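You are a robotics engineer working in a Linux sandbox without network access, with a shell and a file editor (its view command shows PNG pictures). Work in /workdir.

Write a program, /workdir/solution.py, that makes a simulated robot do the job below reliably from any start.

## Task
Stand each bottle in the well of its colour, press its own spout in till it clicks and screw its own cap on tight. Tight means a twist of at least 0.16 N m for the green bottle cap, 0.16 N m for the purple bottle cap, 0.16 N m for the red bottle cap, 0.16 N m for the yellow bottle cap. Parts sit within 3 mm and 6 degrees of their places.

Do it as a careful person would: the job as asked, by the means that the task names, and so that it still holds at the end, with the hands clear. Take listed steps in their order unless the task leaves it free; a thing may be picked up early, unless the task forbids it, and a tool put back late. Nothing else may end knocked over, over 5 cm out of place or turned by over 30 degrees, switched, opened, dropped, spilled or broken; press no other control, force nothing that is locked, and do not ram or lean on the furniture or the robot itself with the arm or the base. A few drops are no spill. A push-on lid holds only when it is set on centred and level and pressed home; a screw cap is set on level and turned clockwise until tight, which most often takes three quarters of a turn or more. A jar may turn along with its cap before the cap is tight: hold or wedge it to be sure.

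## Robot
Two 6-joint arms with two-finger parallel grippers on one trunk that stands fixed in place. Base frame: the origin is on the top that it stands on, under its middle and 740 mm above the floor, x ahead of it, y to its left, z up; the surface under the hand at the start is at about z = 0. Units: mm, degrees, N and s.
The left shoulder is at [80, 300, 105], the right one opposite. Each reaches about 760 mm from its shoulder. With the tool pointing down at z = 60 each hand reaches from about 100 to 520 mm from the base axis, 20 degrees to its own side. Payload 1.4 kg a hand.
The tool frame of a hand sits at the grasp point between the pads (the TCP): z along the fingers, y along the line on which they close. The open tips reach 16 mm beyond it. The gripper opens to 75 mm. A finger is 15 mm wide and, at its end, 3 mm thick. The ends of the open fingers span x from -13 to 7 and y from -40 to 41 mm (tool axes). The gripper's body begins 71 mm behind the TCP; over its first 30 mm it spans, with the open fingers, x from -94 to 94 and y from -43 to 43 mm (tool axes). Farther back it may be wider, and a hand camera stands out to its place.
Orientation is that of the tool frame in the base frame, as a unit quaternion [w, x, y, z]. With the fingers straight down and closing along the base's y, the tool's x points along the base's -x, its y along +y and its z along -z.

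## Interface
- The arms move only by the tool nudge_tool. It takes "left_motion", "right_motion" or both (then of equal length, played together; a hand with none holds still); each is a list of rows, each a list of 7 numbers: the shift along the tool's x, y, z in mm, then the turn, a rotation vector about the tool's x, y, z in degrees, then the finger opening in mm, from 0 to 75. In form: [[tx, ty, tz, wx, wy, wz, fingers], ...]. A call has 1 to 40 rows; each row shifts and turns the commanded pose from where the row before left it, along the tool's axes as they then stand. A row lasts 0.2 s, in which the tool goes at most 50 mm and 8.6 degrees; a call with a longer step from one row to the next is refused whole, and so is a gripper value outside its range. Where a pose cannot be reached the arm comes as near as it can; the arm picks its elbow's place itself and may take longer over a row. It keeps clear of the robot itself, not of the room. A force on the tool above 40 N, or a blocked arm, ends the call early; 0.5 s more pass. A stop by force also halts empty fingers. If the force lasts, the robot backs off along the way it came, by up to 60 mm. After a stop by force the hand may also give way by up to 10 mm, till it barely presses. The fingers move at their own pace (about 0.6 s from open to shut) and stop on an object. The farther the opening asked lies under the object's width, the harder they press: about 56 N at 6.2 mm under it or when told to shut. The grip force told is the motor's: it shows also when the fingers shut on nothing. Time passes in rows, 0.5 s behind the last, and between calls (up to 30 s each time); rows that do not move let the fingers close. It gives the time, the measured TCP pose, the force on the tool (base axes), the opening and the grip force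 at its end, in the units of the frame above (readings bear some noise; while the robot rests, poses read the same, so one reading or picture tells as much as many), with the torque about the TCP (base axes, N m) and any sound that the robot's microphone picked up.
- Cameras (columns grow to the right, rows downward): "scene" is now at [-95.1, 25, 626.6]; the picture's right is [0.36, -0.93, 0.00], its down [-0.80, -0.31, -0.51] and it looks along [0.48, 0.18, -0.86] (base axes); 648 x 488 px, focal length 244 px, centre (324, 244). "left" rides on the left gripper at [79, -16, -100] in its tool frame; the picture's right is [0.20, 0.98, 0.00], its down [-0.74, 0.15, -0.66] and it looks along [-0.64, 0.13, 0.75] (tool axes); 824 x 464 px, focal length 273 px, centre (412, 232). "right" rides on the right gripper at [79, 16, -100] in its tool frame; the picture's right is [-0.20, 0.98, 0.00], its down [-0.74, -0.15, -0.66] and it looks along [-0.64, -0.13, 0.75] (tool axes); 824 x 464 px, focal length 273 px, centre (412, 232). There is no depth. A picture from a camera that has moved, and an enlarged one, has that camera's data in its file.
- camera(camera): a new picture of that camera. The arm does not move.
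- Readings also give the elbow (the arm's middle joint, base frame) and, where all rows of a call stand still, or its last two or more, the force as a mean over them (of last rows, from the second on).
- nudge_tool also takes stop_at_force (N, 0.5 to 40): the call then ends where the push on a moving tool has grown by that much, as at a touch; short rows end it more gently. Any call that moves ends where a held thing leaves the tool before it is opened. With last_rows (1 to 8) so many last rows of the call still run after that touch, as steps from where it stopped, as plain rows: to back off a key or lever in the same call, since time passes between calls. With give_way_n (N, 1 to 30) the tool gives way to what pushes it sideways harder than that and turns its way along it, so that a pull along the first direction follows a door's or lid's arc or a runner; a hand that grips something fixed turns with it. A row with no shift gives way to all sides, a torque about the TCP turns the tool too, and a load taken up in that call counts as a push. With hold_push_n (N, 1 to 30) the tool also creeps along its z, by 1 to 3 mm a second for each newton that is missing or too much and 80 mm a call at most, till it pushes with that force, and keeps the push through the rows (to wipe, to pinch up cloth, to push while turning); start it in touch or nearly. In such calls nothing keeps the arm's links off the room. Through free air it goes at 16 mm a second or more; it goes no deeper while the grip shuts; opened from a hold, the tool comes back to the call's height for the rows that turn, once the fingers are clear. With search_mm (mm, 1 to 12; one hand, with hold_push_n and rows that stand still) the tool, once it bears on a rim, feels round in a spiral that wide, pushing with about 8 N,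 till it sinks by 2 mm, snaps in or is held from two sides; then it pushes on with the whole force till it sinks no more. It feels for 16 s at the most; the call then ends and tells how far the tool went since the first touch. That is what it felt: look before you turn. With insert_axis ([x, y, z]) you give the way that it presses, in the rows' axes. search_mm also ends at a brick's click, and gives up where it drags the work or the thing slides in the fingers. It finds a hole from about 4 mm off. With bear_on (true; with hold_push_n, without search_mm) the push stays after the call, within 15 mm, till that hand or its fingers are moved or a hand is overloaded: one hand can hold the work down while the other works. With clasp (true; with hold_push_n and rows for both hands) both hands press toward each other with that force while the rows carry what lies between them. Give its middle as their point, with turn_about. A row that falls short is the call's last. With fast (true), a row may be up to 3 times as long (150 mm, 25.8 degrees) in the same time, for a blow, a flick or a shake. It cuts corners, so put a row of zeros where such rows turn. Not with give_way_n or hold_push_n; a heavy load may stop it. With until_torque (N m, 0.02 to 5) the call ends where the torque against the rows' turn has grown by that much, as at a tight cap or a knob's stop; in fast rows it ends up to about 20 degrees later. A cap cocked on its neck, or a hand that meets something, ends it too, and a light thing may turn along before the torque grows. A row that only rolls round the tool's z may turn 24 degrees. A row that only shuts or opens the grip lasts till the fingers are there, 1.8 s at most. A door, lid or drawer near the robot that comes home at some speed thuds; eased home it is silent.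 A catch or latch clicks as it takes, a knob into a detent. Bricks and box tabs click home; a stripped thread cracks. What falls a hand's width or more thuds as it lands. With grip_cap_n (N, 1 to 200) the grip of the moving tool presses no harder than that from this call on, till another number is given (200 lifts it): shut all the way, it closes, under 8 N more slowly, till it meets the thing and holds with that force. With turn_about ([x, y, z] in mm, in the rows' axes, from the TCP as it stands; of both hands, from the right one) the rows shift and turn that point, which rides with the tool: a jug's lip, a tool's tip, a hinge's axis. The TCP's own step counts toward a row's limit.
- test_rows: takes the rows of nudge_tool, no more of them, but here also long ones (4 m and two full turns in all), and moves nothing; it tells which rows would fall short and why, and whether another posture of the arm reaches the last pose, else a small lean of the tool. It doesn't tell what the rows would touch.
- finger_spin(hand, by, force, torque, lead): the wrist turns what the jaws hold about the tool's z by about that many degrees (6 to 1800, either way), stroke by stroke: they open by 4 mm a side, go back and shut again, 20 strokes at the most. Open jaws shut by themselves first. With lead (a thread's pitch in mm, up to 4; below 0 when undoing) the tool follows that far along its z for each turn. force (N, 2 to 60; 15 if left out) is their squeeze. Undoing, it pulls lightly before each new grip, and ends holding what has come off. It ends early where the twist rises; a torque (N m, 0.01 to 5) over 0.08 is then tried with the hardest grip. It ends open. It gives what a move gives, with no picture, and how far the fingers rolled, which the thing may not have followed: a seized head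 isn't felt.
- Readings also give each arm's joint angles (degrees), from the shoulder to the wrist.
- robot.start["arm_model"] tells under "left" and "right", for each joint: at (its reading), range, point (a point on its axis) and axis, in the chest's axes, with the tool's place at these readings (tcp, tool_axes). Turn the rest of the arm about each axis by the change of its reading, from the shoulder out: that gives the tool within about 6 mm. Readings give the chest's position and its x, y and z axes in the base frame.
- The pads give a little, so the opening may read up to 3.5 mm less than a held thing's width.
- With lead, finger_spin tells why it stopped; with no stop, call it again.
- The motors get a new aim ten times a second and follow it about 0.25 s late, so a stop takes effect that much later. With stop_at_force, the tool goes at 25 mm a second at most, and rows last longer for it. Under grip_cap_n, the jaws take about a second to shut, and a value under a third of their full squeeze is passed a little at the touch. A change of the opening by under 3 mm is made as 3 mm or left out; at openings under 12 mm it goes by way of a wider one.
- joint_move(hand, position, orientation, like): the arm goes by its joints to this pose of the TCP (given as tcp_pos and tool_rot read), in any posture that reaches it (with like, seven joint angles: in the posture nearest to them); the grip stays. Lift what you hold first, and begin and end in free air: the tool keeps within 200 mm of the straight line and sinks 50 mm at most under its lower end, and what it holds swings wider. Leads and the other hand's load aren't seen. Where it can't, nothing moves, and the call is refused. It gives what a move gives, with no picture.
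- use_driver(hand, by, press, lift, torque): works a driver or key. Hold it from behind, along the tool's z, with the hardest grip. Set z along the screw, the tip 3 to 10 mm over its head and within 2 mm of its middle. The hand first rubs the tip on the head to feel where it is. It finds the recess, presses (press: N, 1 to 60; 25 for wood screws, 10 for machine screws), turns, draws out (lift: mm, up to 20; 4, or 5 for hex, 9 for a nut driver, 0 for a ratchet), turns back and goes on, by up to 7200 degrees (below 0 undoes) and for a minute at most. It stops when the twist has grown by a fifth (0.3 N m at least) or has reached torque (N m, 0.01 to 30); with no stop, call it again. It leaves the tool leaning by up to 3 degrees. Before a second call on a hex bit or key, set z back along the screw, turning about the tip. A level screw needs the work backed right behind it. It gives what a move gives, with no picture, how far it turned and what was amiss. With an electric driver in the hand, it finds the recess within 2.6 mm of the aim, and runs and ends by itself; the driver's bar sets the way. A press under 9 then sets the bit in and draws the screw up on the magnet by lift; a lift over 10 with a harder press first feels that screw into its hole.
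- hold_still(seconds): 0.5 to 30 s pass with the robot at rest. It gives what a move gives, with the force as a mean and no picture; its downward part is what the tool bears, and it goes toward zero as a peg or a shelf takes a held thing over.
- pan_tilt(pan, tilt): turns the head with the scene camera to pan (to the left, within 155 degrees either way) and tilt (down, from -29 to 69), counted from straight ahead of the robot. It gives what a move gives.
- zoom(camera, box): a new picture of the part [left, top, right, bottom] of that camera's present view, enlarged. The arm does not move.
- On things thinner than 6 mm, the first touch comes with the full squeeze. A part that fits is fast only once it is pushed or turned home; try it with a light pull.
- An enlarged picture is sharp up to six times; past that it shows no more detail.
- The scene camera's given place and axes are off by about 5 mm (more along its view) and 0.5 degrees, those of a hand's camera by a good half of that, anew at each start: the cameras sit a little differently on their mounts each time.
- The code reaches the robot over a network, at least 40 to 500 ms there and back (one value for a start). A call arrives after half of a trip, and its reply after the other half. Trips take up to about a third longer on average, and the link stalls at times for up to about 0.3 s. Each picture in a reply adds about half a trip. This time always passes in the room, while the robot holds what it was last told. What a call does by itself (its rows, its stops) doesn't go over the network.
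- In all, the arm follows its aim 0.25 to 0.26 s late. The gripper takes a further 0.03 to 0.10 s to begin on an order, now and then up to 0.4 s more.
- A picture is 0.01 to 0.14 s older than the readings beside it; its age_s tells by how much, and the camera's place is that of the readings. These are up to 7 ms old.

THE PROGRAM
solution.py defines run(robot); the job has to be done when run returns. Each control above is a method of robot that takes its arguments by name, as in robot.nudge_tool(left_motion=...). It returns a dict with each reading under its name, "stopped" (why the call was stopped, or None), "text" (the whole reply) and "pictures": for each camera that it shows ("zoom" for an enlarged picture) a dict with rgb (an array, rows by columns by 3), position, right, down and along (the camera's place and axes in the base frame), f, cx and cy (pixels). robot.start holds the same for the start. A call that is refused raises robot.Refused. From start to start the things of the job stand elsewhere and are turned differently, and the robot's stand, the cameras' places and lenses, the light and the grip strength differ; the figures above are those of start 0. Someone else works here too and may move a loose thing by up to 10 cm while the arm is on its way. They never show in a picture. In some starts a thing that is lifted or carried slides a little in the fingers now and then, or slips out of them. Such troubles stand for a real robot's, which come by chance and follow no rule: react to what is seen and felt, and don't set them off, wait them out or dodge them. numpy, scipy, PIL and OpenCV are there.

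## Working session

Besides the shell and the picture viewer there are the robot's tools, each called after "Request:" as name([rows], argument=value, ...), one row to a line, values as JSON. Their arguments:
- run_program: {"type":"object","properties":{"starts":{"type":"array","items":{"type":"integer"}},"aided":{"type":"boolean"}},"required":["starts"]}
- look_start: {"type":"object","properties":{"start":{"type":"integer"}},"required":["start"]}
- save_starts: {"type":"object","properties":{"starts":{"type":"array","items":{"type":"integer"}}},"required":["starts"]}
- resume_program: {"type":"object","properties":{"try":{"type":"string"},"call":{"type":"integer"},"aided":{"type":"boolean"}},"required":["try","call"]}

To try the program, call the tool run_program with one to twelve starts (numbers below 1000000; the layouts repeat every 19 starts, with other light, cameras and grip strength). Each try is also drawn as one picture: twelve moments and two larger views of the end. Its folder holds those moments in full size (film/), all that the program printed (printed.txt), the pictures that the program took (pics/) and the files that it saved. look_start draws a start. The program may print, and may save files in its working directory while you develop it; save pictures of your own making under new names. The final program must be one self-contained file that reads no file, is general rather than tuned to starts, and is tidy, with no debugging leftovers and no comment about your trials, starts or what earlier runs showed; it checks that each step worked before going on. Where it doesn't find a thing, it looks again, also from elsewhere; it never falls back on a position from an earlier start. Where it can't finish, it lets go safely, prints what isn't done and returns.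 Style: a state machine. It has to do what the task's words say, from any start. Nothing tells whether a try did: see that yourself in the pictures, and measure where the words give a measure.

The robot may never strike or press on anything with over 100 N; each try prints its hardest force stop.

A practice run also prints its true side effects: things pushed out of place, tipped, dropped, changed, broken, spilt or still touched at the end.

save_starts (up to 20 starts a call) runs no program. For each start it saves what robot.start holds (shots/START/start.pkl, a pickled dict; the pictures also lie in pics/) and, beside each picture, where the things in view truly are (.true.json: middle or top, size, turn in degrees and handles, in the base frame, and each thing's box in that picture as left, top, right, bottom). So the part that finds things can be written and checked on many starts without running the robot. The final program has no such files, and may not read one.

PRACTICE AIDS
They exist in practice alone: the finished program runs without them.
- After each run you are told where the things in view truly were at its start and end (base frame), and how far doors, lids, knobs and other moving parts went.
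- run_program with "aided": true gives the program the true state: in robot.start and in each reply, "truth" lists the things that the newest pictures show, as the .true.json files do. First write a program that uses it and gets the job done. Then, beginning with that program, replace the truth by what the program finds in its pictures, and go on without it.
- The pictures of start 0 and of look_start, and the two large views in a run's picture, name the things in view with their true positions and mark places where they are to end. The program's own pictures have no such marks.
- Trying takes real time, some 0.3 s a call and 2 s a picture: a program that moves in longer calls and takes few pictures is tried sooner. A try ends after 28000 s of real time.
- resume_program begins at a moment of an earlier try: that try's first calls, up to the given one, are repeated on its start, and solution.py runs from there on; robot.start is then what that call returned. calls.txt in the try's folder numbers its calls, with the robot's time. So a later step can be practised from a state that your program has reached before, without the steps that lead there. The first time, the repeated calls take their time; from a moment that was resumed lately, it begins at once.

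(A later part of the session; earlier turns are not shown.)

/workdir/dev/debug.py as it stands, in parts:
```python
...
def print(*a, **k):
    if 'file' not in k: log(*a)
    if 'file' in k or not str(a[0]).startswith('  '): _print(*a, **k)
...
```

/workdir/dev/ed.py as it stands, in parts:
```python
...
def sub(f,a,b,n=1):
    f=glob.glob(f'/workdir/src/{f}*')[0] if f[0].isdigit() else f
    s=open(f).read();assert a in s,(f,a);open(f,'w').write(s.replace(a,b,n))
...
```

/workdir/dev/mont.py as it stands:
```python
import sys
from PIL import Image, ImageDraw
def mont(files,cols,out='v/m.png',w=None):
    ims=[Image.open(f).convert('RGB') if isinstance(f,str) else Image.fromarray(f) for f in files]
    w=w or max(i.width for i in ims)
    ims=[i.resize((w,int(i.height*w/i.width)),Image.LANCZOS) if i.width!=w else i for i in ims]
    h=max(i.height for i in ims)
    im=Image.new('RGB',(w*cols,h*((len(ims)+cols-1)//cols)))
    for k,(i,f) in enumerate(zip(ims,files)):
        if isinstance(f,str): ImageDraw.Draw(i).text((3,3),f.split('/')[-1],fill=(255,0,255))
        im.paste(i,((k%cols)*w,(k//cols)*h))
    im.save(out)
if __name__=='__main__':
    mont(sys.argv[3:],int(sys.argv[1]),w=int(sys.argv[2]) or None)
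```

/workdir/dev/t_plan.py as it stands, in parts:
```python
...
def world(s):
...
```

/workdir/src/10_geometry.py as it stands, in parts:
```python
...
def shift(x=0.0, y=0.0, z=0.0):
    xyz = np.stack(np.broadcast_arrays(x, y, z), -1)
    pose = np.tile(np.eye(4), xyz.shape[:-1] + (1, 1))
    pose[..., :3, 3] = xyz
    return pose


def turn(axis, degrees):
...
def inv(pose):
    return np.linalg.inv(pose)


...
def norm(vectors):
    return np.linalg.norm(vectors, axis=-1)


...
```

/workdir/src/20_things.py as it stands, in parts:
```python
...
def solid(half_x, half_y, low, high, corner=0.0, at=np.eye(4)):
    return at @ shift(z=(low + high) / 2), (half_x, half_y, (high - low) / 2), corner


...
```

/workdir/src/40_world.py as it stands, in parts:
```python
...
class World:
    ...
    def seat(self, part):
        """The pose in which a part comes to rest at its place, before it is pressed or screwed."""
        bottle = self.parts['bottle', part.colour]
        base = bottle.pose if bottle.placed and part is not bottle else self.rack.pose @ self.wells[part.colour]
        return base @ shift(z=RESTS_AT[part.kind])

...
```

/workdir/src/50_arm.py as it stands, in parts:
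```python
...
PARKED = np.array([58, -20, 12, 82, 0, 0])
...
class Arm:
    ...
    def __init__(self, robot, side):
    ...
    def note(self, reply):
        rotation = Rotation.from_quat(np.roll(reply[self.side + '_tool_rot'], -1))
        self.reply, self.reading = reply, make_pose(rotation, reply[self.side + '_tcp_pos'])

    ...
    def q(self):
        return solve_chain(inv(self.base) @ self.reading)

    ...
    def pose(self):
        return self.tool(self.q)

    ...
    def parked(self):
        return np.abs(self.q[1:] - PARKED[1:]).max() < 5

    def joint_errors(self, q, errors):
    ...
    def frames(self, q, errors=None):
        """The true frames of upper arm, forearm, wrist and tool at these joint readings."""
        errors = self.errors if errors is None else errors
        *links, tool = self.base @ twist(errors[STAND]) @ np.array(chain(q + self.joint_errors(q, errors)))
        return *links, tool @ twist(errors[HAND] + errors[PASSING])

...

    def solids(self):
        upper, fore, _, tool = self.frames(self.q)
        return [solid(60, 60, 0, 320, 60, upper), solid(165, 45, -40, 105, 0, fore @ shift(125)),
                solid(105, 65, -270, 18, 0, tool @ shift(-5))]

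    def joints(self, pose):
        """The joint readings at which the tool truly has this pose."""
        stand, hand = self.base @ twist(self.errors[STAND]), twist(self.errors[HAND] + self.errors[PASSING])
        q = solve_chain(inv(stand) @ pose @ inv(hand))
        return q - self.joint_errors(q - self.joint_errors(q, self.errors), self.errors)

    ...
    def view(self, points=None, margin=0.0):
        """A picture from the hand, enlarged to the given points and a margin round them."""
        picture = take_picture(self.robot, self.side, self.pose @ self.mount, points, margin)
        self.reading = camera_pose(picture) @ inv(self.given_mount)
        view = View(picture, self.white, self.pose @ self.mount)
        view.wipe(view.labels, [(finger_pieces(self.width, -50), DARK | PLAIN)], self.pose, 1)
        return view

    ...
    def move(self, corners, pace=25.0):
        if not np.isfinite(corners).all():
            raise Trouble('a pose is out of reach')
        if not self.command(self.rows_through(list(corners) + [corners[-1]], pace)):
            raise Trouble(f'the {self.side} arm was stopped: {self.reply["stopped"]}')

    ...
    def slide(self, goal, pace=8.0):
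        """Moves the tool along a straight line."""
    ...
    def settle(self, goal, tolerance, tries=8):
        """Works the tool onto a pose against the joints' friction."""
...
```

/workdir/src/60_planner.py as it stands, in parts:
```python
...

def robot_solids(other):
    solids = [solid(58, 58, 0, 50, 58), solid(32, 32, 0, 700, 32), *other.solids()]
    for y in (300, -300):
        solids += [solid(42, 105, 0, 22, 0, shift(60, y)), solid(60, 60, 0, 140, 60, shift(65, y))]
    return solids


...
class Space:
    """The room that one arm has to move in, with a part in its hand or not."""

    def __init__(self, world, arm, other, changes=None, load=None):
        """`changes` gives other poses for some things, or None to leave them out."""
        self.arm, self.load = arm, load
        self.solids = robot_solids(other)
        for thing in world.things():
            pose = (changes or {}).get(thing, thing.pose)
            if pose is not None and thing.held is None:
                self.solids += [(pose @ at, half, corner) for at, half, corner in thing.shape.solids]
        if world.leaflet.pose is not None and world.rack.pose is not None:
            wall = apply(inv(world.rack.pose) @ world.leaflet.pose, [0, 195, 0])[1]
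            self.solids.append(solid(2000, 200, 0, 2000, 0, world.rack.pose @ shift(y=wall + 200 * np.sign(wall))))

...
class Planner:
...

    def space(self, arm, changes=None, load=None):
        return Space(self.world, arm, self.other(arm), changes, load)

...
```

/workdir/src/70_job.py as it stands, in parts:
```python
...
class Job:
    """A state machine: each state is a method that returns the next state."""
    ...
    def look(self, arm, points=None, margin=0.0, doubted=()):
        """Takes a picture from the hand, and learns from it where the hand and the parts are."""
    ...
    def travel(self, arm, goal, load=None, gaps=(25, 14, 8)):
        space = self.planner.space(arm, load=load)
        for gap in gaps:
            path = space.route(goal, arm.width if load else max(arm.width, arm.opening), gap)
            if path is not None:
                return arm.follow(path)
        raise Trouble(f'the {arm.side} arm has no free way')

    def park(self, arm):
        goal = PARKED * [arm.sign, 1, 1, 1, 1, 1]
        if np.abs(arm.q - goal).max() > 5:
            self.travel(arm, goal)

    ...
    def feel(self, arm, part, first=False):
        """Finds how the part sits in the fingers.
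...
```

```bash
cd /workdir && cat src/70_job.py; cat build.py; cat dev/debug.py; cat dev/ed.py
```

```text
# ---------------------------------------------------------------- the job

SCENE_DOUBT = np.diag([4, 4, 7, 0.5, 0.5, 0.5])**2
IN_HAND = np.array([4, 0.6, 4, 2, 8, 2])


class Job:
    """A state machine: each state is a method that returns the next state."""

    def __init__(self, robot):
        self.robot = robot
        self.world = World()
        self.arms = [Arm(robot, side) for side in ('left', 'right')]
        self.planner = Planner(self.world, self.arms)
        self.scene = camera_pose(robot.start['pictures']['scene'])
        self.white = white_of(robot.start['pictures']['scene']['rgb'])
        self.move = None
        self.troubles = 0

    def run(self):
        state = self.fold
        while state:
            state = self.step(state)

    def step(self, state):
        try:
            return state()
        except (Trouble, self.robot.Refused) as trouble:
            print(f'{state.__name__}: {trouble}')
            return None

    # ------------------------------------------------------------ looking and travelling

    def scene_view(self, picture):
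        view = View(picture, self.white, camera_pose(picture))
        for arm in self.arms:
            boxes = [apply(at, grid(*np.outer(half, [-1, 1]))) for at, half, _ in arm.solids()]
            view.wipe(view.labels, [(boxes, DARK | PLAIN)], np.eye(4), 10)
        return view

    def glance(self):
        """Checks with the head's camera that the loose parts are still where they were."""
        points = [thing.middle for thing in self.world.things()]
        view = self.scene_view(take_picture(self.robot, 'scene', self.scene, points, 110))
        view.pose = self.world.sight(view, SCENE_DOUBT, keep=False).camera
        self.world.update(view)

    def look(self, arm, points=None, margin=0.0, doubted=()):
        """Takes a picture from the hand, and learns from it where the hand and the parts are."""
        arm.forget_posture()
        view = arm.view(points, margin)
        self.world.update(view, doubted)
        fit = self.world.sight(view, arm.camera_doubt(arm.q)[1])
        arm.learn(fit)
        view.pose = fit.camera
        return view

    def travel(self, arm, goal, load=None, gaps=(25, 14, 8)):
        space = self.planner.space(arm, load=load)
        for gap in gaps:
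            path = space.route(goal, arm.width if load else max(arm.width, arm.opening), gap)
            if path is not None:
                return arm.follow(path)
        raise Trouble(f'the {arm.side} arm has no free way')

    def park(self, arm):
        goal = PARKED * [arm.sign, 1, 1, 1, 1, 1]
        if np.abs(arm.q - goal).max() > 5:
            self.travel(arm, goal)

    # ------------------------------------------------------------ states

    def fold(self):
        """Draws both arms back, out of the head camera's view."""
        for arm in self.arms:
            arm.follow([np.append(arm.q[0], PARKED[1:]), PARKED * [arm.sign, 1, 1, 1, 1, 1]])
        return self.survey

    def survey(self):
        width, height = self.robot.start['pictures']['scene']['rgb'].shape[1::-1]
        tiles = [self.robot.zoom(camera='scene', box=[left, top, left + width // 3, top + height // 3 + 1])['pictures']['zoom']
                 for top in (0, height // 3, height - height // 3 - 1) for left in range(0, width, width // 3)]
        view = self.scene_view(stitch(tiles))
        self.world.find_fixtures(view)
        if self.world.rack.pose is None:
            raise Trouble('the rack is not in sight')
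        self.world.update(view)
        self.world.sight(view, SCENE_DOUBT, LEVEL)
        return self.choose

    def choose(self):
        for kind in ('bottle', 'spout', 'cap'):
            parts = [part for part in self.world.of_kind(kind) if not part.done]
            if parts:
                break
        else:
            return None
        for arm in self.arms:
            if norm(arm.pose[:2, 3] - arm.base[:2, 3]) > 250:
                self.park(arm)
        self.glance()
        self.move = self.planner.choose([part for part in parts if part.pose is not None])
        if not self.move:
            raise Trouble('no move')
        return self.approach if self.move.arm.calibrated else self.calibrate

    def calibrate(self):
        """Looks at the rack from several postures, to learn the arm's errors."""
        arm, rack = self.move.arm, self.world.rack
        postures = lookouts(self.planner.space(arm), apply(rack.pose, grid([-60, 0, 60], [0], [20])), 35)
        self.park(self.planner.other(arm))
        learnt = 0
        for choice in np.array_split(postures, 10) if len(postures) >= 10 else ():
            best = max(choice[:30], key=lambda q: np.linalg.slogdet(arm.camera_doubt(q)[1])[1] * bool(learnt)
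                       - norm(q - arm.q) / 100)
            self.travel(arm, best, gaps=(30, 20))
            if not arm.mount_known:
                arm.find_mount()
            arm.forget_posture()
            view, doubt = arm.view(apply(rack.pose, rack.shape.pieces[0]), 60), arm.camera_doubt(arm.q)[1]
            first = likely_step(view, [thing for thing in self.world.things() if thing is not self.world.leaflet], doubt)
            fit = Fit(view, [(rack, rack.pose, FIXED)], doubt, (6, 4, 3, 2, 1, 1), first)
            if arm.mount_known and fit.agreement[0] > 0.35:
                arm.learn(fit)
                learnt += 1
                view.pose = fit.camera
                self.world.update(view)
                if learnt == 6:
                    arm.calibrated = True
                    return self.choose
        raise Trouble(f'the {arm.side} camera does not make out the rack')

    def replan(self):
        """Plans the move again with what the hand has seen."""
        arm, part, old = self.move.arm, self.move.part, self.move
        if part.pose is None:
            raise Trouble(f'the {part.name} is gone')
        if old.goal is None:
            self.move = self.planner.direct(part, [arm])
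        else:
            self.move = cheapest(self.planner.picks(arm, part, [old.hold], skews=SKEWS))
            if self.move:
                self.move.goal = old.goal
        if not self.move:
            self.move = old
            raise Trouble(f'the {part.name} cannot be taken as planned')
        return norm(untwist(inv(old.tool) @ self.move.tool)[3:])

    def approach(self):
        """Goes above the part and looks at it, first from farther off."""
        arm, part = self.move.arm, self.move.part
        arm.grip(OPEN)
        far = arm.joints(raised(self.move.tool, np.array([90, 75, 60]), 0.5))
        far = far[self.planner.space(arm).gaps(far, OPEN) > 10]
        if len(far):
            self.travel(arm, far[0])
            self.look(arm, doubted=[part])
            self.replan()
        arm.grip(self.move.opening)
        for _ in range(3):
            self.travel(arm, arm.joints(raised(self.move.tool, RISES[-1], 0.5)))
            self.look(arm, part.middle, part.shape.height / 2 + 35)
            if self.replan() < 8:
                return self.grasp
            arm.grip(self.move.opening)
        raise Trouble(f'the {part.name} keeps moving')

    def grasp(self):
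        arm, part, tool, hold = self.move.arm, self.move.part, self.move.tool, self.move.hold
        arm.grip(self.move.opening)
        for rise, tolerance in ((RISES[-1], 1.5), (RISES[-2], 0.8), (5, 1.0), (0, 1.0)):
            arm.slide(raised(tool, rise, 0.5))
            arm.settle(raised(tool, rise, 0.5), tolerance, 4)
        arm.grip(0)
        if not -4 < arm.width - hold.width < 2.5:
            raise Trouble(f'the fingers closed to {arm.width} mm on the {part.name}')
        nominal = inv(hold.tools[0])
        part.held = shift(*(inv(arm.pose) @ tool)[:3, 3] * [1, 0, 1]) @ nominal
        arm.slide(raised(tool, RISES[-1], 0.5))
        self.feel(arm, part, first=True)
        return self.carry

    def feel(self, arm, part, first=False):
        """Finds how the part sits in the fingers.

        Its distance from the camera shows only faintly, so that is kept unless the part has slid.
        """
        if arm.width < self.move.hold.width - 6:
            raise Trouble(f'the {part.name} has slipped out')
        view = arm.view(apply(arm.pose @ part.held, np.vstack(part.shape.pieces)), 12)
        view.pose = arm.mount
        fit = Fit(view, [(part, part.held, IN_HAND)], reaches=(5, 3, 2, 1, 0.6))
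        if fit.agreement[0] > 0.2:
            before, after = apply(np.array([part.held, fit.poses[0]]), part.shape.middle) - arm.mount[:3, 3]
            line = after / norm(after)
            farther = line * (line @ (after - before))
            slid = norm(after - before - farther) > 1.5 or tilt(inv(part.held) @ fit.poses[0]) > 4
            part.held = shift(*-farther * (0 if slid else 0.5 if first else 1)) @ fit.poses[0]
        part.pose = arm.pose @ part.held

    def carry(self):
        arm, part = self.move.arm, self.move.part
        hold = Hold(self.move.hold.width, inv(part.held), self.move.hold.spins)
        if self.move.goal is None:
            goal, rise = self.world.seat(part), WAY_IN[part.kind] + 12
            costs, openings = self.planner.seat_costs(arm, part, [hold])
        else:
            goal, rise = self.move.goal, 25
            costs, openings = hold_costs(self.planner.space(arm), goal, [hold])
        if np.isinf(costs.min()):
            raise Trouble(f'the {part.name} cannot be set down as it is held')
        self.spin, self.move.opening = turn(Z, hold.spins[costs.argmin()]), openings.flat[costs.argmin()]
        self.travel(arm, arm.joints(shift(z=rise) @ goal @ self.spin @ inv(part.held)), part)
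        return self.fit if self.move.goal is None else self.lay_down

    def let_go(self):
        arm, part = self.move.arm, self.move.part
        arm.relax()
        part.pose, part.held = arm.pose @ part.held, None
        arm.grip(self.move.opening)
        arm.slide(shift(z=RISES[-1]) @ arm.pose)

    def lay_down(self):
        arm, part = self.move.arm, self.move.part
        self.feel(arm, part)
        tool = self.move.goal @ self.spin @ inv(part.held)
        for rise in (6, -1):
            arm.slide(shift(z=rise) @ tool)
            arm.settle(shift(z=rise) @ tool, 1.2, 3)
        self.let_go()
        part.pose = self.move.goal
        self.look(arm, doubted=[part])
        return self.choose

    def fit(self):
        arm, part = self.move.arm, self.move.part

        def tool(rise, ahead=0.0, aside=0.0):
            pose = shift(z=rise) @ self.world.seat(part) @ self.spin @ inv(part.held)
            across = pose[:3, Y] * [1, 1, 0]
            return shift(*(np.multiply.outer(ahead, np.cross(across, [0, 0, 1])) + np.multiply.outer(aside, across)).T) @ pose

        def sunk():
            print('  in', (arm.pose - tool(0))[:3, 3].round(1), arm.reply[arm.side + '_force'])
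            return (arm.pose - tool(0))[Z, 3] < entry - 3.5

        way_in, entry = WAY_IN[part.kind], WAY_IN[part.kind]
        for ahead in (0, 2, -2, 3.5, -3.5):
            for rise in (way_in + 10, way_in + 4):
                arm.slide(tool(rise))
                arm.settle(tool(rise), 1.5, 3)
                self.look(arm)
                if rise > way_in + 5:
                    self.feel(arm, part)
            arm.settle(tool(way_in + 3, ahead), 0.4)
            arm.slide(tool(entry - 10, ahead), 3)
            if not sunk():
                angle, size = np.arange(38) * np.pi / 6, np.sin(np.linspace(0.2, 3, 38))
                arm.move(arm.joints(tool(entry - 10, ahead + 6 * size * np.sin(angle), 3 * size * np.cos(angle))) + arm.bias)
            if sunk():
                break
        else:
            raise Trouble(f'the {part.name} does not go in')
        arm.slide(tool(-3), 3)
        sunk()
        self.let_go()
        self.world.place(part, self.spin)
        self.look(arm)
        if part.kind == 'bottle':
            part.done = True
            return self.choose
        return self.press if part.kind == 'spout' else self.screw

    def come_over(self, move):
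        """Brings the hand over a part that sits at its place, and gives the tool's pose on it."""
        if not move:
            raise Trouble('the part is out of reach from above')
        self.move, arm, part = move, move.arm, move.part
        on_part = inv(part.pose) @ move.tool
        self.park(self.planner.other(arm))
        self.travel(arm, arm.joints(shift(z=22) @ move.tool))
        arm.grip(move.opening)
        self.look(arm)
        self.look(arm, part.middle, 50)
        return part.pose @ on_part

    def press(self):
        tool = self.come_over(self.planner.pressing(self.move.part))
        arm, spout = self.move.arm, self.move.part
        for rise in (16, 4):
            arm.slide(shift(z=rise) @ tool)
            arm.settle(shift(z=rise) @ tool, 0.7)
        arm.slide(shift(z=-2) @ tool, 3)
        q = arm.q
        for force in (14, 19, 24, 29, 34):
            arm.command([q + arm.lead_for(q, [0, 0, -force])] * 3)
            spout.done = 'snap' in arm.heard
            if spout.done or arm.reply['stopped']:
                break
        print('  press', force, arm.reply[arm.side + '_mean force'], (arm.pose - tool)[:3, 3])
        arm.relax()
        arm.slide(shift(z=22) @ tool)
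        if not spout.done:
            raise Trouble(f'the {spout.name} did not click')
        spout.pose = spout.pose @ shift(z=-1.7)
        return self.choose

    def screw(self):
        return None


def run(robot):
    Job(robot).run()
"""build.py final | build.py [--stop EXPR] [--resume RUN CALL] [--first STATE] [--extra FILE] [--quiet]"""
import sys,glob,base64,zlib,json,argparse
ap=argparse.ArgumentParser();ap.add_argument('mode',nargs='?');ap.add_argument('--stop',default='False');ap.add_argument('--resume',nargs=2);ap.add_argument('--first');ap.add_argument('--extra');ap.add_argument('--quiet',action='store_true');a=ap.parse_args()
s=''.join(open(f).read() for f in sorted(glob.glob('/workdir/src/[0-9]*.py')))
if a.mode!='final':
    R=C=None
    if a.resume:
        d=glob.glob(f'/workdir/runs/{a.resume[0]}*')[0];f=sorted(glob.glob(f'{d}/s{int(a.resume[1]):04d}_*.pkl'));print(f);f=([g for g in f if a.first and a.first in g] or f)[0];R=base64.b64encode(zlib.compress(open(f,'rb').read())).decode()
        st=d.split('start')[-1]
        d0=[x for x in sorted(glob.glob(f'/workdir/runs/*_start{st}')) if glob.glob(x+'/pics/000_scene.json')][0]
        C={k:((488,648,3) if k=='scene' else (464,824,3),json.load(open(f'{d0}/pics/000_{k}.json'))['f']) for k in('scene','left','right')}
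    s+=open('/workdir/dev/debug.py').read()+f'\nDEBUG={not a.quiet}\nRESUME={R!r}\nCAMS={C!r}\nFIRST={a.first!r}\nSTOP=lambda job,state:({a.stop})\n'
    if a.extra: s+=open(a.extra).read()
open('/workdir/solution.py','w').write(s);compile(s,'s','exec')

# ================= DEV ONLY
import pickle, base64, zlib, time, traceback
np.set_printoptions(precision=1, suppress=True, linewidth=170)
LOG = open('log.txt', 'w'); G = dict(n=0, truth={}, job=None, pic=0)
def log(*a):
    print(f'[{G["n"]}]', *a, file=LOG); LOG.flush()
class Rob:
    def __init__(s, r): s.r = r; s.start = r.start; s.Refused = r.Refused
    def __getattr__(s, k):
        f = getattr(s.r, k)
        def g(**kw):
            G['n'] += 1
            r = f(**kw); G['last'] = r
            for t in r.get('truth') or (): G['truth'][t['name']] = t
            if k in ('nudge_tool', 'joint_move'):
                h = 'left' if 'left_motion' in kw or kw.get('hand') == 'left' else 'right'
                G.setdefault('trace', []).append((G['n'], h, {a: b for a, b in kw.items()}, {a: b for a, b in r.items() if a not in ('pictures', 'truth')}))
                if r['stopped'] or any('out of reach' in key for key in r): log('STOP', r['stopped'], [(key, r[key]) for key in r if 'out of reach' in key])
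                for key in r:
                    if 'sound' in key or 'hear' in key: log('SOUND', key, r[key])
            return r
        return g
def overlay(v, items, tag):
    im = np.clip(v.rgb, 0, 255).astype(np.uint8)
    for t, M in items:
        for pieces, _ in t.faces:
            P, _ = outline(v, [apply(M, p) for p in pieces])
            for p in v.project(P)[0]: cv2.circle(im, tuple(np.round(p).astype(int)), 0, (0, 255, 255))
    cv2.imwrite(f'd{G["n"]:04d}_{tag}.jpg', im[..., ::-1], [1, 92])
_fit = Fit.__init__
def _f(s, view, guesses, camera_covariance=np.diag(FIXED**2), reaches=(5, 3, 2, 1, 1), first=np.zeros(6)):
    _fit(s, view, guesses, camera_covariance, reaches, first)
    if (reaches[-1] == 0.6 or reaches[0] == 6) and DEBUG:
        log('fit', s.step, np.sqrt(np.diag(s.covariance))[:3], ' '.join(f'{t.name}:{a:.2f}' + (str((M - M0)[:3, 3]) if t.held is not None else '') for (t, M0, _), M, a in zip(guesses, s.poses, s.agreement)))
        p, view.pose = view.pose, s.camera
        overlay(view, [(g[0], M) for g, M in zip(guesses, s.poses)], 'fit'); view.pose = p
Fit.__init__ = _f
class P(pickle.Pickler):
    def persistent_id(s, o): return 'R' if isinstance(o, Rob) else ('C', o.__name__) if isinstance(o, type) and globals().get(o.__name__) is o and o.__module__ == Job.__module__ else None
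class U(pickle.Unpickler):
    def persistent_load(s, i): return G['rob'] if i == 'R' else globals()[i[1]]
_step = Job.step
def _s(job, state):
    for a in job.arms: a.reply = {k: v for k, v in a.reply.items() if k not in ('pictures', 'truth', 'arm_model')}
    with open(f's{G["n"]:04d}_{state.__name__}.pkl', 'wb') as f: P(f).dump((job, state.__name__, G['n']))
    m = job.move; t0 = time.process_time()
    log('==', state.__name__, *([m.part.name, m.arm.side, 'stage' if m.goal is not None else '', f'cost {m.cost:.1f} w{m.hold.width} o{m.opening} pitch {tilt(m.tool) - 90:.0f}'] if m and state.__name__ in ('approach', 'grasp') else []), f't={G.get("last", {}).get("time", 0):.0f} cpu={t0:.0f}')
    if STOP(job, state.__name__): return None
    return _step(job, state)
Job.step = _s
_print = print
def print(*a, **k):
    if 'file' not in k: log(*a)
    if 'file' in k or not str(a[0]).startswith('  '): _print(*a, **k)
def run(robot):
    G['rob'] = r = Rob(robot)
    try:
        if RESUME:
            import io
            job, name, G['n'] = U(io.BytesIO(zlib.decompress(base64.b64decode(RESUME)))).load()
            r.start = dict(robot.start, pictures={k: dict(rgb=np.zeros(s, np.uint8), f=f) for k, (s, f) in CAMS.items()})
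            G['job'] = job
            for t in job.world.things():
                if not hasattr(t, 'blinds'):
                    t.blinds = t.shape.blinds
                    if t.placed and t.kind == 'bottle': job.world.place(t, turn(Z, 90 * np.round(untwist(inv(job.world.seat(t)) @ t.pose)[5] / 90)))
            for t in job.world.parts.values():
                if not hasattr(t, 'blinds'): t.blinds = t.shape.blinds
            state = getattr(job, FIRST or name)
            while state: state = job.step(state)
        else:
            G['job'] = job = Job(r); job.run()
    except Exception: _print(traceback.format_exc()[-1500:]); log(traceback.format_exc())
    pickle.dump(G.get('trace'), open('trace.pkl', 'wb'))
    _print('calls', G['n'], 'done', ''.join(p.colour[0] + p.kind[0] + ' ' for p in G['job'].world.parts.values() if p.done))
import glob
def sub(f,a,b,n=1):
    f=glob.glob(f'/workdir/src/{f}*')[0] if f[0].isdigit() else f
    s=open(f).read();assert a in s,(f,a);open(f,'w').write(s.replace(a,b,n))
def between(f,a,b,new):
    f=glob.glob(f'/workdir/src/{f}*')[0] if f[0].isdigit() else f
    s=open(f).read();i=s.index(a);j=s.index(b,i) if b else len(s);open(f,'w').write(s[:i]+new+s[j:])
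```

```bash
cd /workdir; ls runs; ls runs/015_start6 | head -50; cat runs/015_start6/log.txt | tail -40
```

```text
002_start1
003_start0
004_start3
005_start0
006_start12
007_start0
007_start1
007_start10
007_start11
007_start2
007_start3
007_start4
007_start5
007_start6
007_start7
007_start8
007_start9
008_start12
008_start13
008_start14
008_start15
008_start16
008_start17
008_start18
009_start6
010_start6
011_start6
012_start6
013_start6
014_start6
015_start6
calls.txt
d0333_fit.jpg
d0334_fit.jpg
d0336_fit.jpg
d0349_fit.jpg
d0350_fit.jpg
d0354_fit.jpg
d0367_fit.jpg
d0368_fit.jpg
d0372_fit.jpg
d0383_fit.jpg
film
film.png
log.txt
pics
printed.txt
s0329_fit.pkl
s0383_press.pkl
solution.py
trace.pkl
[329] == fit t=0 cpu=0
[333] fit [ 1.4 -1.2  2.5  0.  -0.1 -0.1] [0.8 0.7 0.4] green bottle:0.34 purple bottle:0.39
[334] fit [-0. -0.  0.  0. -0.  0.] [0. 0. 0.] purple spout:0.67[ 0.4  0.1 -0.8]
[336] fit [ 0.2 -0.1  0.4  0.  -0.  -0. ] [0.8 0.7 0.5] green bottle:0.28 purple bottle:0.33
[345]   in [1.3 1.6 7.9] [0.5, -0.4, 1.4]
[346]   in [1.3 2.5 7.9] [-1.0, -2.2, 1.2]
[349] fit [-0.3  0.5 -0.2  0.   0.   0. ] [0.8 0.7 0.4] green bottle:0.30 purple bottle:0.30
[350] fit [ 0. -0.  0.  0.  0.  0.] [0. 0. 0.] purple spout:0.41[-0.1  0.2 -1.1]
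[354] fit [ 0.1  0.1  0.1 -0.  -0.  -0. ] [0.9 0.7 0.5] green bottle:0.28 purple bottle:0.28
[363]   in [3.  0.8 8.2] [-0.9, -1.9, 0.8]
[364]   in [3.1 2.1 8.4] [-0.4, -1.4, 0.9]
[367] fit [ 0.1 -0.   0.2  0.  -0.  -0. ] [0.9 0.7 0.4] green bottle:0.32 purple bottle:0.31
[368] fit [ 0. -0. -0.  0.  0.  0.] [0. 0. 0.] purple spout:0.42[-0.6  0.2 -0.7]
[372] fit [ 0.3 -0.1 -0.3 -0.   0.  -0.1] [0.9 0.7 0.5] green bottle:0.30 purple bottle:0.30
[377]   in [-1.9  0.3  7.4] [0.4, 0.1, 1.6]
[378]   in [-1.6  0.4  1.7] [-1.2, -2.0, 0.6]
[379]   in [-0.1  1.1  2. ] [-1.8, -2.0, 1.1]
[383] fit [-0.2  0.4 -0.2  0.   0.   0. ] [0.9 0.7 0.4] green bottle:0.53 purple bottle:0.43
[383] == press t=0 cpu=1
[383] press: the part is out of reach from above
```

View /workdir/start0/pics/000_scene.png

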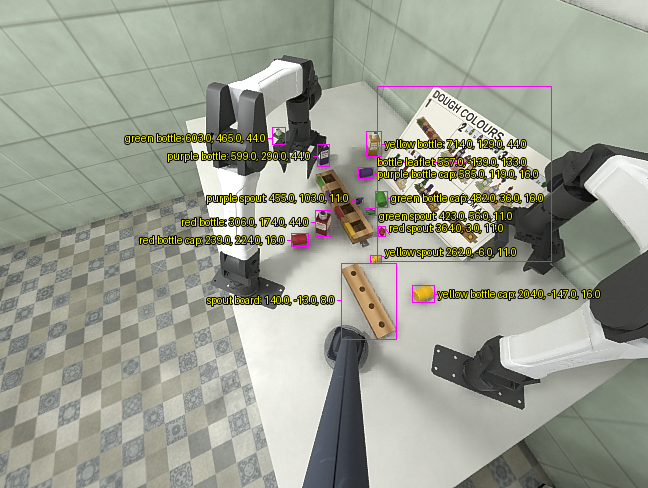

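```bash
cd /workdir && for d in runs/007_start* runs/008_* runs/009* runs/010* runs/011* runs/012* runs/013* runs/014* runs/015*; do echo $d $(stat -c '%y' $d/solution.py | cut -c12-19) $(stat -c '%y' $d/calls.txt | cut -c12-19) $(stat -c '%y' $d/film.png | cut -c12-19) $(wc -l < $d/calls.txt) $(ls $d/pics 2>/dev/null | grep -c png); done; tail -5 runs/012_start6/calls.txt; ls -la --time-style=full-iso runs/010_start6/*.pkl | awk '{print $7,$9}' | head -40
```

```text
runs/007_start0 09:22:21 00:00:00 00:00:00 11 13
runs/007_start1 09:22:21 00:00:00 00:00:00 11 13
runs/007_start10 09:22:20 00:00:00 00:00:00 11 13
runs/007_start11 09:22:08 00:00:00 00:00:00 11 13
runs/007_start2 09:22:31 00:00:00 00:00:00 11 13
runs/007_start3 09:22:08 00:00:00 00:00:00 11 13
runs/007_start4 09:22:08 00:00:00 00:00:00 11 13
runs/007_start5 09:22:32 00:00:00 00:00:00 11 13
runs/007_start6 09:22:33 00:00:00 00:00:00 11 13
runs/007_start7 09:22:33 00:00:00 00:00:00 11 13
runs/007_start8 09:22:21 00:00:00 00:00:00 11 13
runs/007_start9 09:22:07 00:00:00 00:00:00 11 13
runs/008_start12 09:23:23 00:00:00 00:00:00 11 13
runs/008_start13 09:23:11 00:00:00 00:00:00 11 13
runs/008_start14 09:23:11 00:00:00 00:00:00 11 13
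runs/008_start15 09:23:11 00:00:00 00:00:00 11 13
runs/008_start16 09:23:21 00:00:00 00:00:00 11 13
runs/008_start17 09:23:11 00:00:00 00:00:00 11 13
runs/008_start18 09:23:23 00:00:00 00:00:00 11 13
runs/009_start6 09:58:16 00:00:00 00:00:00 14 14
runs/010_start6 09:59:20 00:00:00 00:00:00 231 60
runs/011_start6 10:04:55 00:00:00 00:00:00 276 10
runs/012_start6 10:10:57 00:00:00 00:00:00 307 22
runs/013_start6 10:13:41 00:00:00 00:00:00 347 20
runs/014_start6 10:18:03 00:00:00 00:00:00 330 0
runs/015_start6 10:20:21 00:00:00 00:00:00 383 10
303 432.4 s camera
304 433.8 s nudge_tool
305 433.9 s camera
306 435.2 s nudge_tool
307 435.3 s camera
09:59:20.832193166 runs/010_start6/s0000_fold.pkl
09:59:24.239987446 runs/010_start6/s0002_survey.pkl
09:59:31.959987728 runs/010_start6/s0011_choose.pkl
09:59:34.799987832 runs/010_start6/s0012_calibrate.pkl
09:59:58.351013170 runs/010_start6/s0025_choose.pkl
10:00:03.256277457 runs/010_start6/s0027_approach.pkl
10:00:08.647989069 runs/010_start6/s0032_grasp.pkl
10:00:16.055989339 runs/010_start6/s0043_carry.pkl
10:00:18.963962511 runs/010_start6/s0044_fit.pkl
10:00:39.815583148 runs/010_start6/s0069_choose.pkl
10:00:44.295166241 runs/010_start6/s0071_approach.pkl
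10:00:51.599990639 runs/010_start6/s0077_grasp.pkl
10:01:01.211977243 runs/010_start6/s0090_carry.pkl
10:01:03.347991068 runs/010_start6/s0091_fit.pkl
10:01:29.704853645 runs/010_start6/s0123_choose.pkl
10:01:33.939484182 runs/010_start6/s0125_approach.pkl
10:01:40.443628815 runs/010_start6/s0131_grasp.pkl
10:01:48.232225900 runs/010_start6/s0141_carry.pkl
10:02:08.595024387 runs/010_start6/s0142_fit.pkl
10:02:29.824836131 runs/010_start6/s0168_choose.pkl
10:02:34.071994384 runs/010_start6/s0170_approach.pkl
10:02:41.235994646 runs/010_start6/s0176_grasp.pkl
10:02:49.459956931 runs/010_start6/s0189_carry.pkl
10:02:53.364435768 runs/010_start6/s0190_fit.pkl
10:03:11.491995751 runs/010_start6/s0210_choose.pkl
10:03:16.408779305 runs/010_start6/s0212_approach.pkl
10:03:24.144102493 runs/010_start6/s0218_grasp.pkl
10:03:33.043996539 runs/010_start6/s0230_carry.pkl
10:03:40.219951825 runs/010_start6/s0231_fit.pkl
10:03:40.220414325 runs/010_start6/trace.pkl
```

```bash
cd /workdir && python dev/mont.py 2 824 runs/015_start6/d0354_fit.jpg runs/015_start6/d0350_fit.jpg runs/015_start6/d0372_fit.jpg runs/015_start6/d0383_fit.jpg
```

```text
(no output)
```

View /workdir/v/m.png

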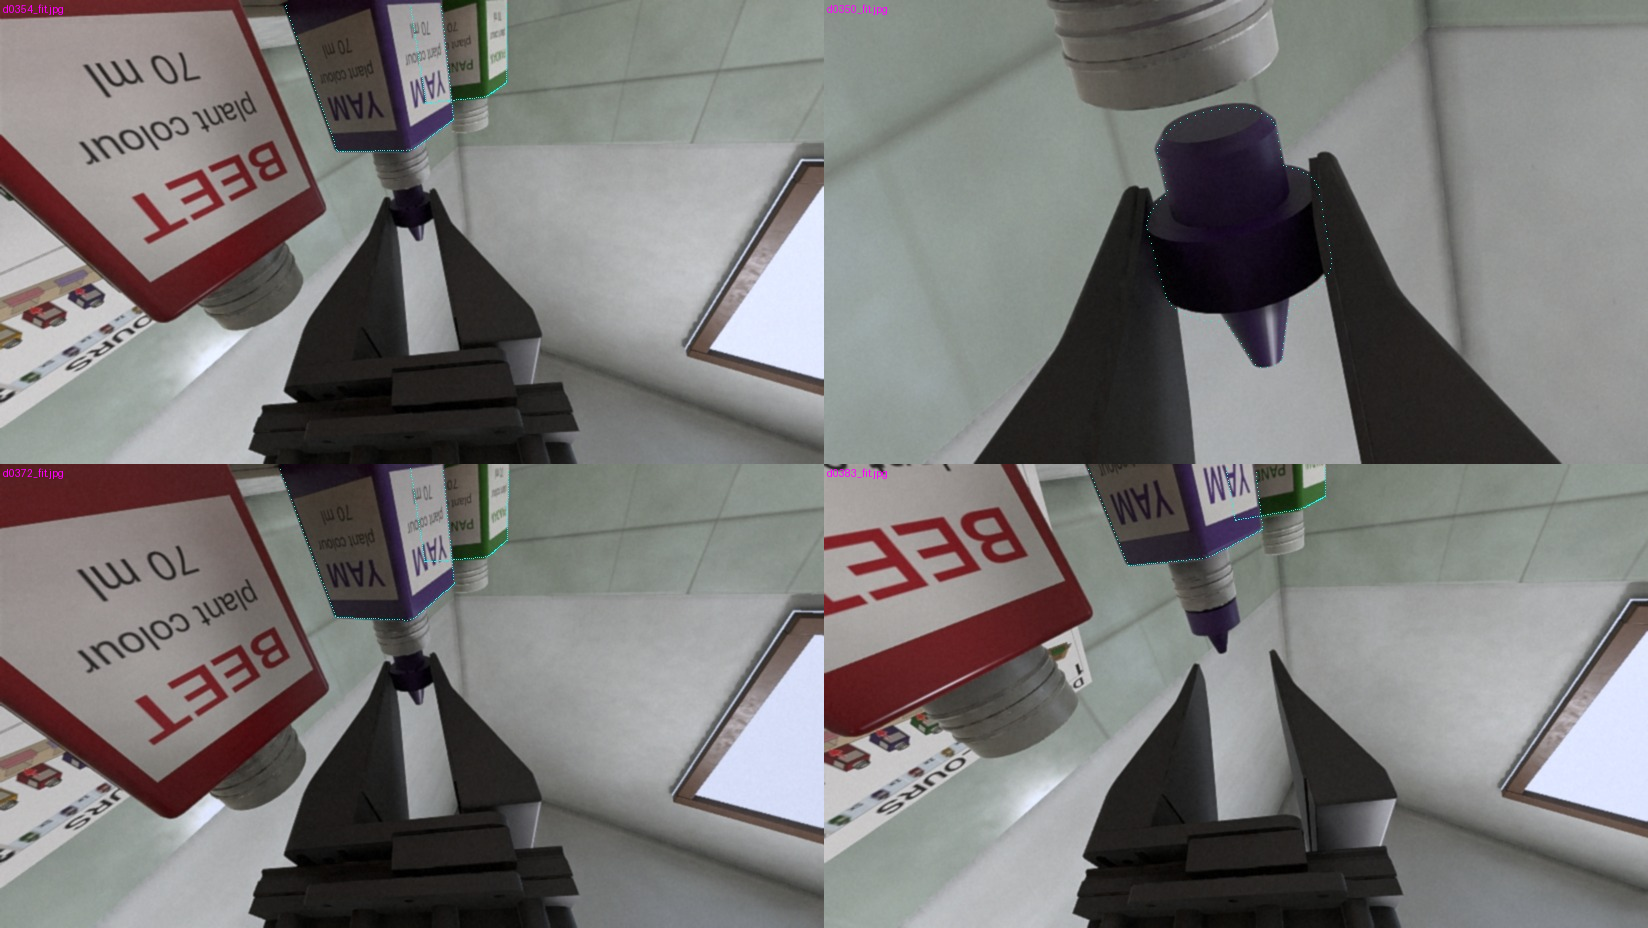

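```bash
cd /workdir && cat > /tmp/e.py <<'EOF'
import sys;sys.path.insert(0,'dev')
from ed import *
sub('50','''    def solids(self):
        upper, fore, _, tool = self.frames(self.q)''','''    def solids(self, q):
        upper, fore, _, tool = self.frames(q)''')
sub('50','''        return np.abs(self.q[1:] - PARKED[1:]).max() < 5
''','''        return np.abs(self.q - self.parking).max() < 5

    @property
    def parking(self):
        return PARKED * [self.sign, 1, 1, 1, 1, 1]
''')
sub('60','''def robot_solids(other):
    solids = [solid(58, 58, 0, 50, 58), solid(32, 32, 0, 700, 32), *other.solids()]''','''def robot_solids():
    solids = [solid(58, 58, 0, 50, 58), solid(32, 32, 0, 700, 32)]''')
sub('60','''    def __init__(self, world, arm, other, changes=None, load=None):''','''    def __init__(self, world, arm, other_arm, changes=None, load=None):''')
sub('60','robot_solids(other)','robot_solids() + other_arm')
sub('60','''    def space(self, arm, changes=None, load=None):
        return Space(self.world, arm, self.other(arm), changes, load)''','''    def space(self, arm, changes=None, load=None, now=False):
        """The arm's room, with the other arm where it is now or else parked."""
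        other = self.other(arm)
        return Space(self.world, arm, other.solids(other.q if now else other.parking), changes, load)''')
sub('70','arm.solids()]','arm.solids(arm.q)]')
sub('70','space = self.planner.space(arm, load=load)','space = self.planner.space(arm, load=load, now=True)')
sub('70','''        goal = PARKED * [arm.sign, 1, 1, 1, 1, 1]
        if np.abs(arm.q - goal).max() > 5:
            self.travel(arm, goal)''','''        if not arm.parked:
            self.travel(arm, arm.parking)''')
sub('70','PARKED * [arm.sign, 1, 1, 1, 1, 1]])','arm.parking])')
sub('70','''            if norm(arm.pose[:2, 3] - arm.base[:2, 3]) > 250:
                self.park(arm)''','''            self.park(arm)''')
EOF
python /tmp/e.py && cat > dev/x_search.py <<'EOF'

def _fit2(self):
    arm, part = self.move.arm, self.move.part
    def tool(rise): return shift(z=rise) @ self.world.seat(part) @ self.spin @ inv(part.held)
    def tr(tag):
        a,b=G['truth'].get(part.name),G['truth'].get(part.colour+' bottle')
        print(tag,'est',(arm.pose-tool(0))[:3,3],'truth',{k:v for k,v in a.items() if k in('middle','foot','top','position')},{k:v for k,v in b.items() if k in('middle','foot','top','position')})
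    for rise in (18,12):
        arm.slide(tool(rise)); arm.settle(tool(rise),1.5,3); self.look(arm)
    arm.settle(tool(11),0.4); arm.view(); tr('hover')
    down=-arm.reading[2,:3]
    r=self.robot.nudge_tool(right_motion=[[0]*6+[0]]*3,hold_push_n=10,search_mm=5,insert_axis=down.tolist())
    arm.note(r); print(r['text']); arm.view(); tr('after')
    r=self.robot.hold_still(seconds=1); arm.note(r); print(r['right_mean force'],r['right_tcp_pos'])
    for i in range(4):
        r=self.robot.nudge_tool(right_motion=[[*(-5*down),0,0,0,0]]+[[0]*7]*3); arm.note(r); print(r['right_mean force'],r['right_tcp_pos'])
    arm.view(); tr('up')
_fit2.__name__='fit'
Job.fit=_fit2
EOF
python build.py --resume 013 329 --extra dev/x_search.py
```

```text
['/workdir/runs/013_start6/s0329_fit.pkl']
```

Request:
resume_program(try="013_start6", call=329, aided=true)

```text
start 6: the program ran to its end; ended at 532 s after 19 calls; force stops 0; side effects: paste purple spout is still touched; picture: runs/016_start6/film.png
truly, at the start (base frame, mm): green bottle middle [322.0, 231.0, 44.0], turned 0.0 degrees; purple bottle middle [478.0, 83.0, 44.0], turned -38.0 degrees; red bottle middle [545.0, 312.0, 44.0], turned 97.0 degrees; yellow bottle middle [409.0, 260.0, 44.0], turned 141.0 degrees; green spout middle [300.0, -222.0, 11.0], turned 7.0 degrees; green bottle cap middle [389.0, 27.0, 16.0], turned -162.0 degrees; purple spout middle [219.0, -102.0, 11.0], turned 131.0 degrees; purple bottle cap middle [429.0, -47.0, 16.0], turned -40.0 degrees; red spout middle [292.0, 182.0, 11.0], turned -36.0 degrees; red bottle cap middle [363.0, -82.0, 16.0], turned 87.0 degrees; yellow spout middle [52.0, 86.0, 11.0], turned -175.0 degrees; yellow bottle cap middle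 [232.0, -184.0, 16.0], turned 7.0 degrees; bottle leaflet middle [567.0, -130.0, 133.0], turned -134.0 degrees; spout board middle [140.0, -13.0, 8.0], turned -135.0 degrees
truly, at the end (base frame, mm): green bottle middle [492.0, 226.0, 52.0], turned -45.0 degrees; purple bottle middle [441.0, 174.0, 52.0], turned -45.0 degrees; red bottle middle [390.0, 124.0, 52.0], turned 46.0 degrees; purple spout middle [445.0, 177.0, 112.0], turned -162.0 degrees; red spout middle [292.0, 182.0, 11.0], turned -36.0 degrees; yellow bottle cap middle [232.0, -184.0, 16.0], turned 7.0 degrees; bottle leaflet middle [567.0, -130.0, 133.0], turned -134.0 degrees; spout board middle [140.0, -13.0, 8.0], turned -135.0 degrees
hover est [ 0.8  0.3 10.4] truth {} {}
time: 524.3
left_tcp_pos: [160.6, 461.8, 202.6]
left_tool_rot: [0.123, -0.48, 0.866, 0.066]
left_force: [-0.2, 0.6, 0.2]
left_mean force: [0.13, 0.11, 0.07]
left_moment: [0.0, 0.0, -0.02]
left_grip_width: 12.6
left_finger_force: 0.1
left_joint angles: [-58.2, -19.5, 0.0, 101.9, 81.6, 89.8, -0.2]
left_elbow: [24.0, 242.0, 354.0]
right_tcp_pos: [432.9, 174.9, 114.6]
right_tool_rot: [0.693, -0.039, 0.7, 0.17]
right_force: [-0.5, 1.5, 6.0]
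right_mean force: [-1.99, -2.01, 7.09]
right_moment: [-0.02, -0.11, -0.06]
right_grip_width: 19.4
right_finger_force: 52.2
right_joint angles: [62.7, 41.3, 0.0, 99.2, -51.9, 135.7, 9.6]
right_elbow: [149.1, -127.2, 303.0]
right joints allow a turn about the tool's z of: [110.0, -120.0]
the right tool went since the first touch: [-2.4, -3.3, -1.0]
chest position: [0.1, -0.1, 105.1]
chest axes: [[1.0, 0.0, 0.0001], [0.0, 1.0, 0.0], [-0.0001, 0.0, 1.0]]
head pan, tilt: [6.4, 52.3]
after est [4.5 0.1 2.7] truth {} {}
[-1.06, 1.14, 7.13] [432.8, 174.9, 114.4]
[0.41, 2.98, 5.6] [432.5, 174.6, 114.7]
[1.04, 2.98, 4.64] [432.4, 174.4, 115.1]
[0.23, 1.47, 4.92] [432.2, 174.2, 115.5]
[1.29, 2.69, 4.06] [431.9, 173.1, 115.6]
up est [ 3.1 -1.6  4. ] truth {} {}
calls 348 done gb pb rb yb ys
```

```bash
cd /workdir && cat > dev/x_grid.py <<'EOF'

def _fit2(self):
    arm, part = self.move.arm, self.move.part
    seat=self.world.seat(part)
    base=seat @ self.spin @ inv(part.held)
    across=base[:3,Y]*[1,1,0]; across/=norm(across); fw=np.cross([0,0,1],across); fw*=np.sign(fw@base[:3,Z])
    F=np.eye(4); F[:3,0]=fw; F[:3,1]=np.cross([0,0,1],fw)
    def frame():
        M=F.copy(); M[:3,3]=self.world.seat(part)[:3,3]+[0,0,8]; return M
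    def tool(a,s,z,t):
        M=frame()
        return M@shift(a,s,z)@turn(Y,t)@inv(M)@shift(z=8)@self.world.seat(part)@self.spin@inv(part.held)
    def est(): return (inv(frame())@arm.pose@part.held)[:3,3]
    for rise in (10,4):
        arm.slide(tool(0,0,rise,0)); arm.settle(tool(0,0,rise,0),1.5,3); self.look(arm)
    for t in (0,12):
        for s in (0,-1.5,1.5):
            for a in (-5,-3.5,-2,-0.5,1,2.5):
                arm.slide(tool(a,s,4+t/8,t)); arm.settle(tool(a,s,4+t/8,t),0.7,2)
                arm.slide(tool(a,s,-10,t),3); e0=est()
                ang=np.arange(16)*np.pi/3; sz=np.sin(np.linspace(0.3,3,16))
                arm.move(arm.joints(tool(a+6*sz*np.sin(ang),s+6*sz*np.cos(ang),-10+0*sz,t))+arm.bias); e1=est()
                print('  peck',t,a,s,e0,e1)
    arm.slide(tool(0,0,10,0)); self.look(arm); self.feel(arm,part)
_fit2.__name__='fit'
Job.fit=_fit2
EOF
python build.py --resume 013 329 --extra dev/x_grid.py
```

```text
['/workdir/runs/013_start6/s0329_fit.pkl']
```

Request:
resume_program(try="013_start6", call=329)

```text
start 6: the program ran to its end; ended at 831 s after 185 calls; force stops 0; side effects: paste purple spout is still touched; picture: runs/017_start6/film.png
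truly, at the start (base frame, mm): green bottle middle [322.0, 231.0, 44.0], turned 0.0 degrees; purple bottle middle [478.0, 83.0, 44.0], turned -38.0 degrees; red bottle middle [545.0, 312.0, 44.0], turned 97.0 degrees; yellow bottle middle [409.0, 260.0, 44.0], turned 141.0 degrees; green spout middle [300.0, -222.0, 11.0], turned 7.0 degrees; green bottle cap middle [389.0, 27.0, 16.0], turned -162.0 degrees; purple spout middle [219.0, -102.0, 11.0], turned 131.0 degrees; purple bottle cap middle [429.0, -47.0, 16.0], turned -40.0 degrees; red spout middle [292.0, 182.0, 11.0], turned -36.0 degrees; red bottle cap middle [363.0, -82.0, 16.0], turned 87.0 degrees; yellow spout middle [52.0, 86.0, 11.0], turned -175.0 degrees; yellow bottle cap middle [232.0, -184.0, 16.0], turned 7.0 degrees; bottle leaflet middle [567.0, -130.0, 133.0], turned -134.0 degrees; spout board middle [140.0, -13.0, 8.0], turned -135.0 degrees
truly, at the end (base frame, mm): green bottle middle [492.0, 226.0, 52.0], turned -45.0 degrees; purple bottle middle [441.0, 175.0, 52.0], turned -45.0 degrees; red bottle middle [390.0, 124.0, 52.0], turned 46.0 degrees; purple spout middle [447.0, 176.0, 115.0], turned -163.0 degrees; red spout middle [292.0, 182.0, 11.0], turned -36.0 degrees; red bottle cap middle [363.0, -82.0, 16.0], turned 87.0 degrees; yellow bottle cap middle [232.0, -184.0, 16.0], turned 7.0 degrees; bottle leaflet middle [567.0, -130.0, 133.0], turned -134.0 degrees; spout board middle [140.0, -13.0, 8.0], turned -135.0 degrees
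calls 514 done gb pb rb yb ys
```

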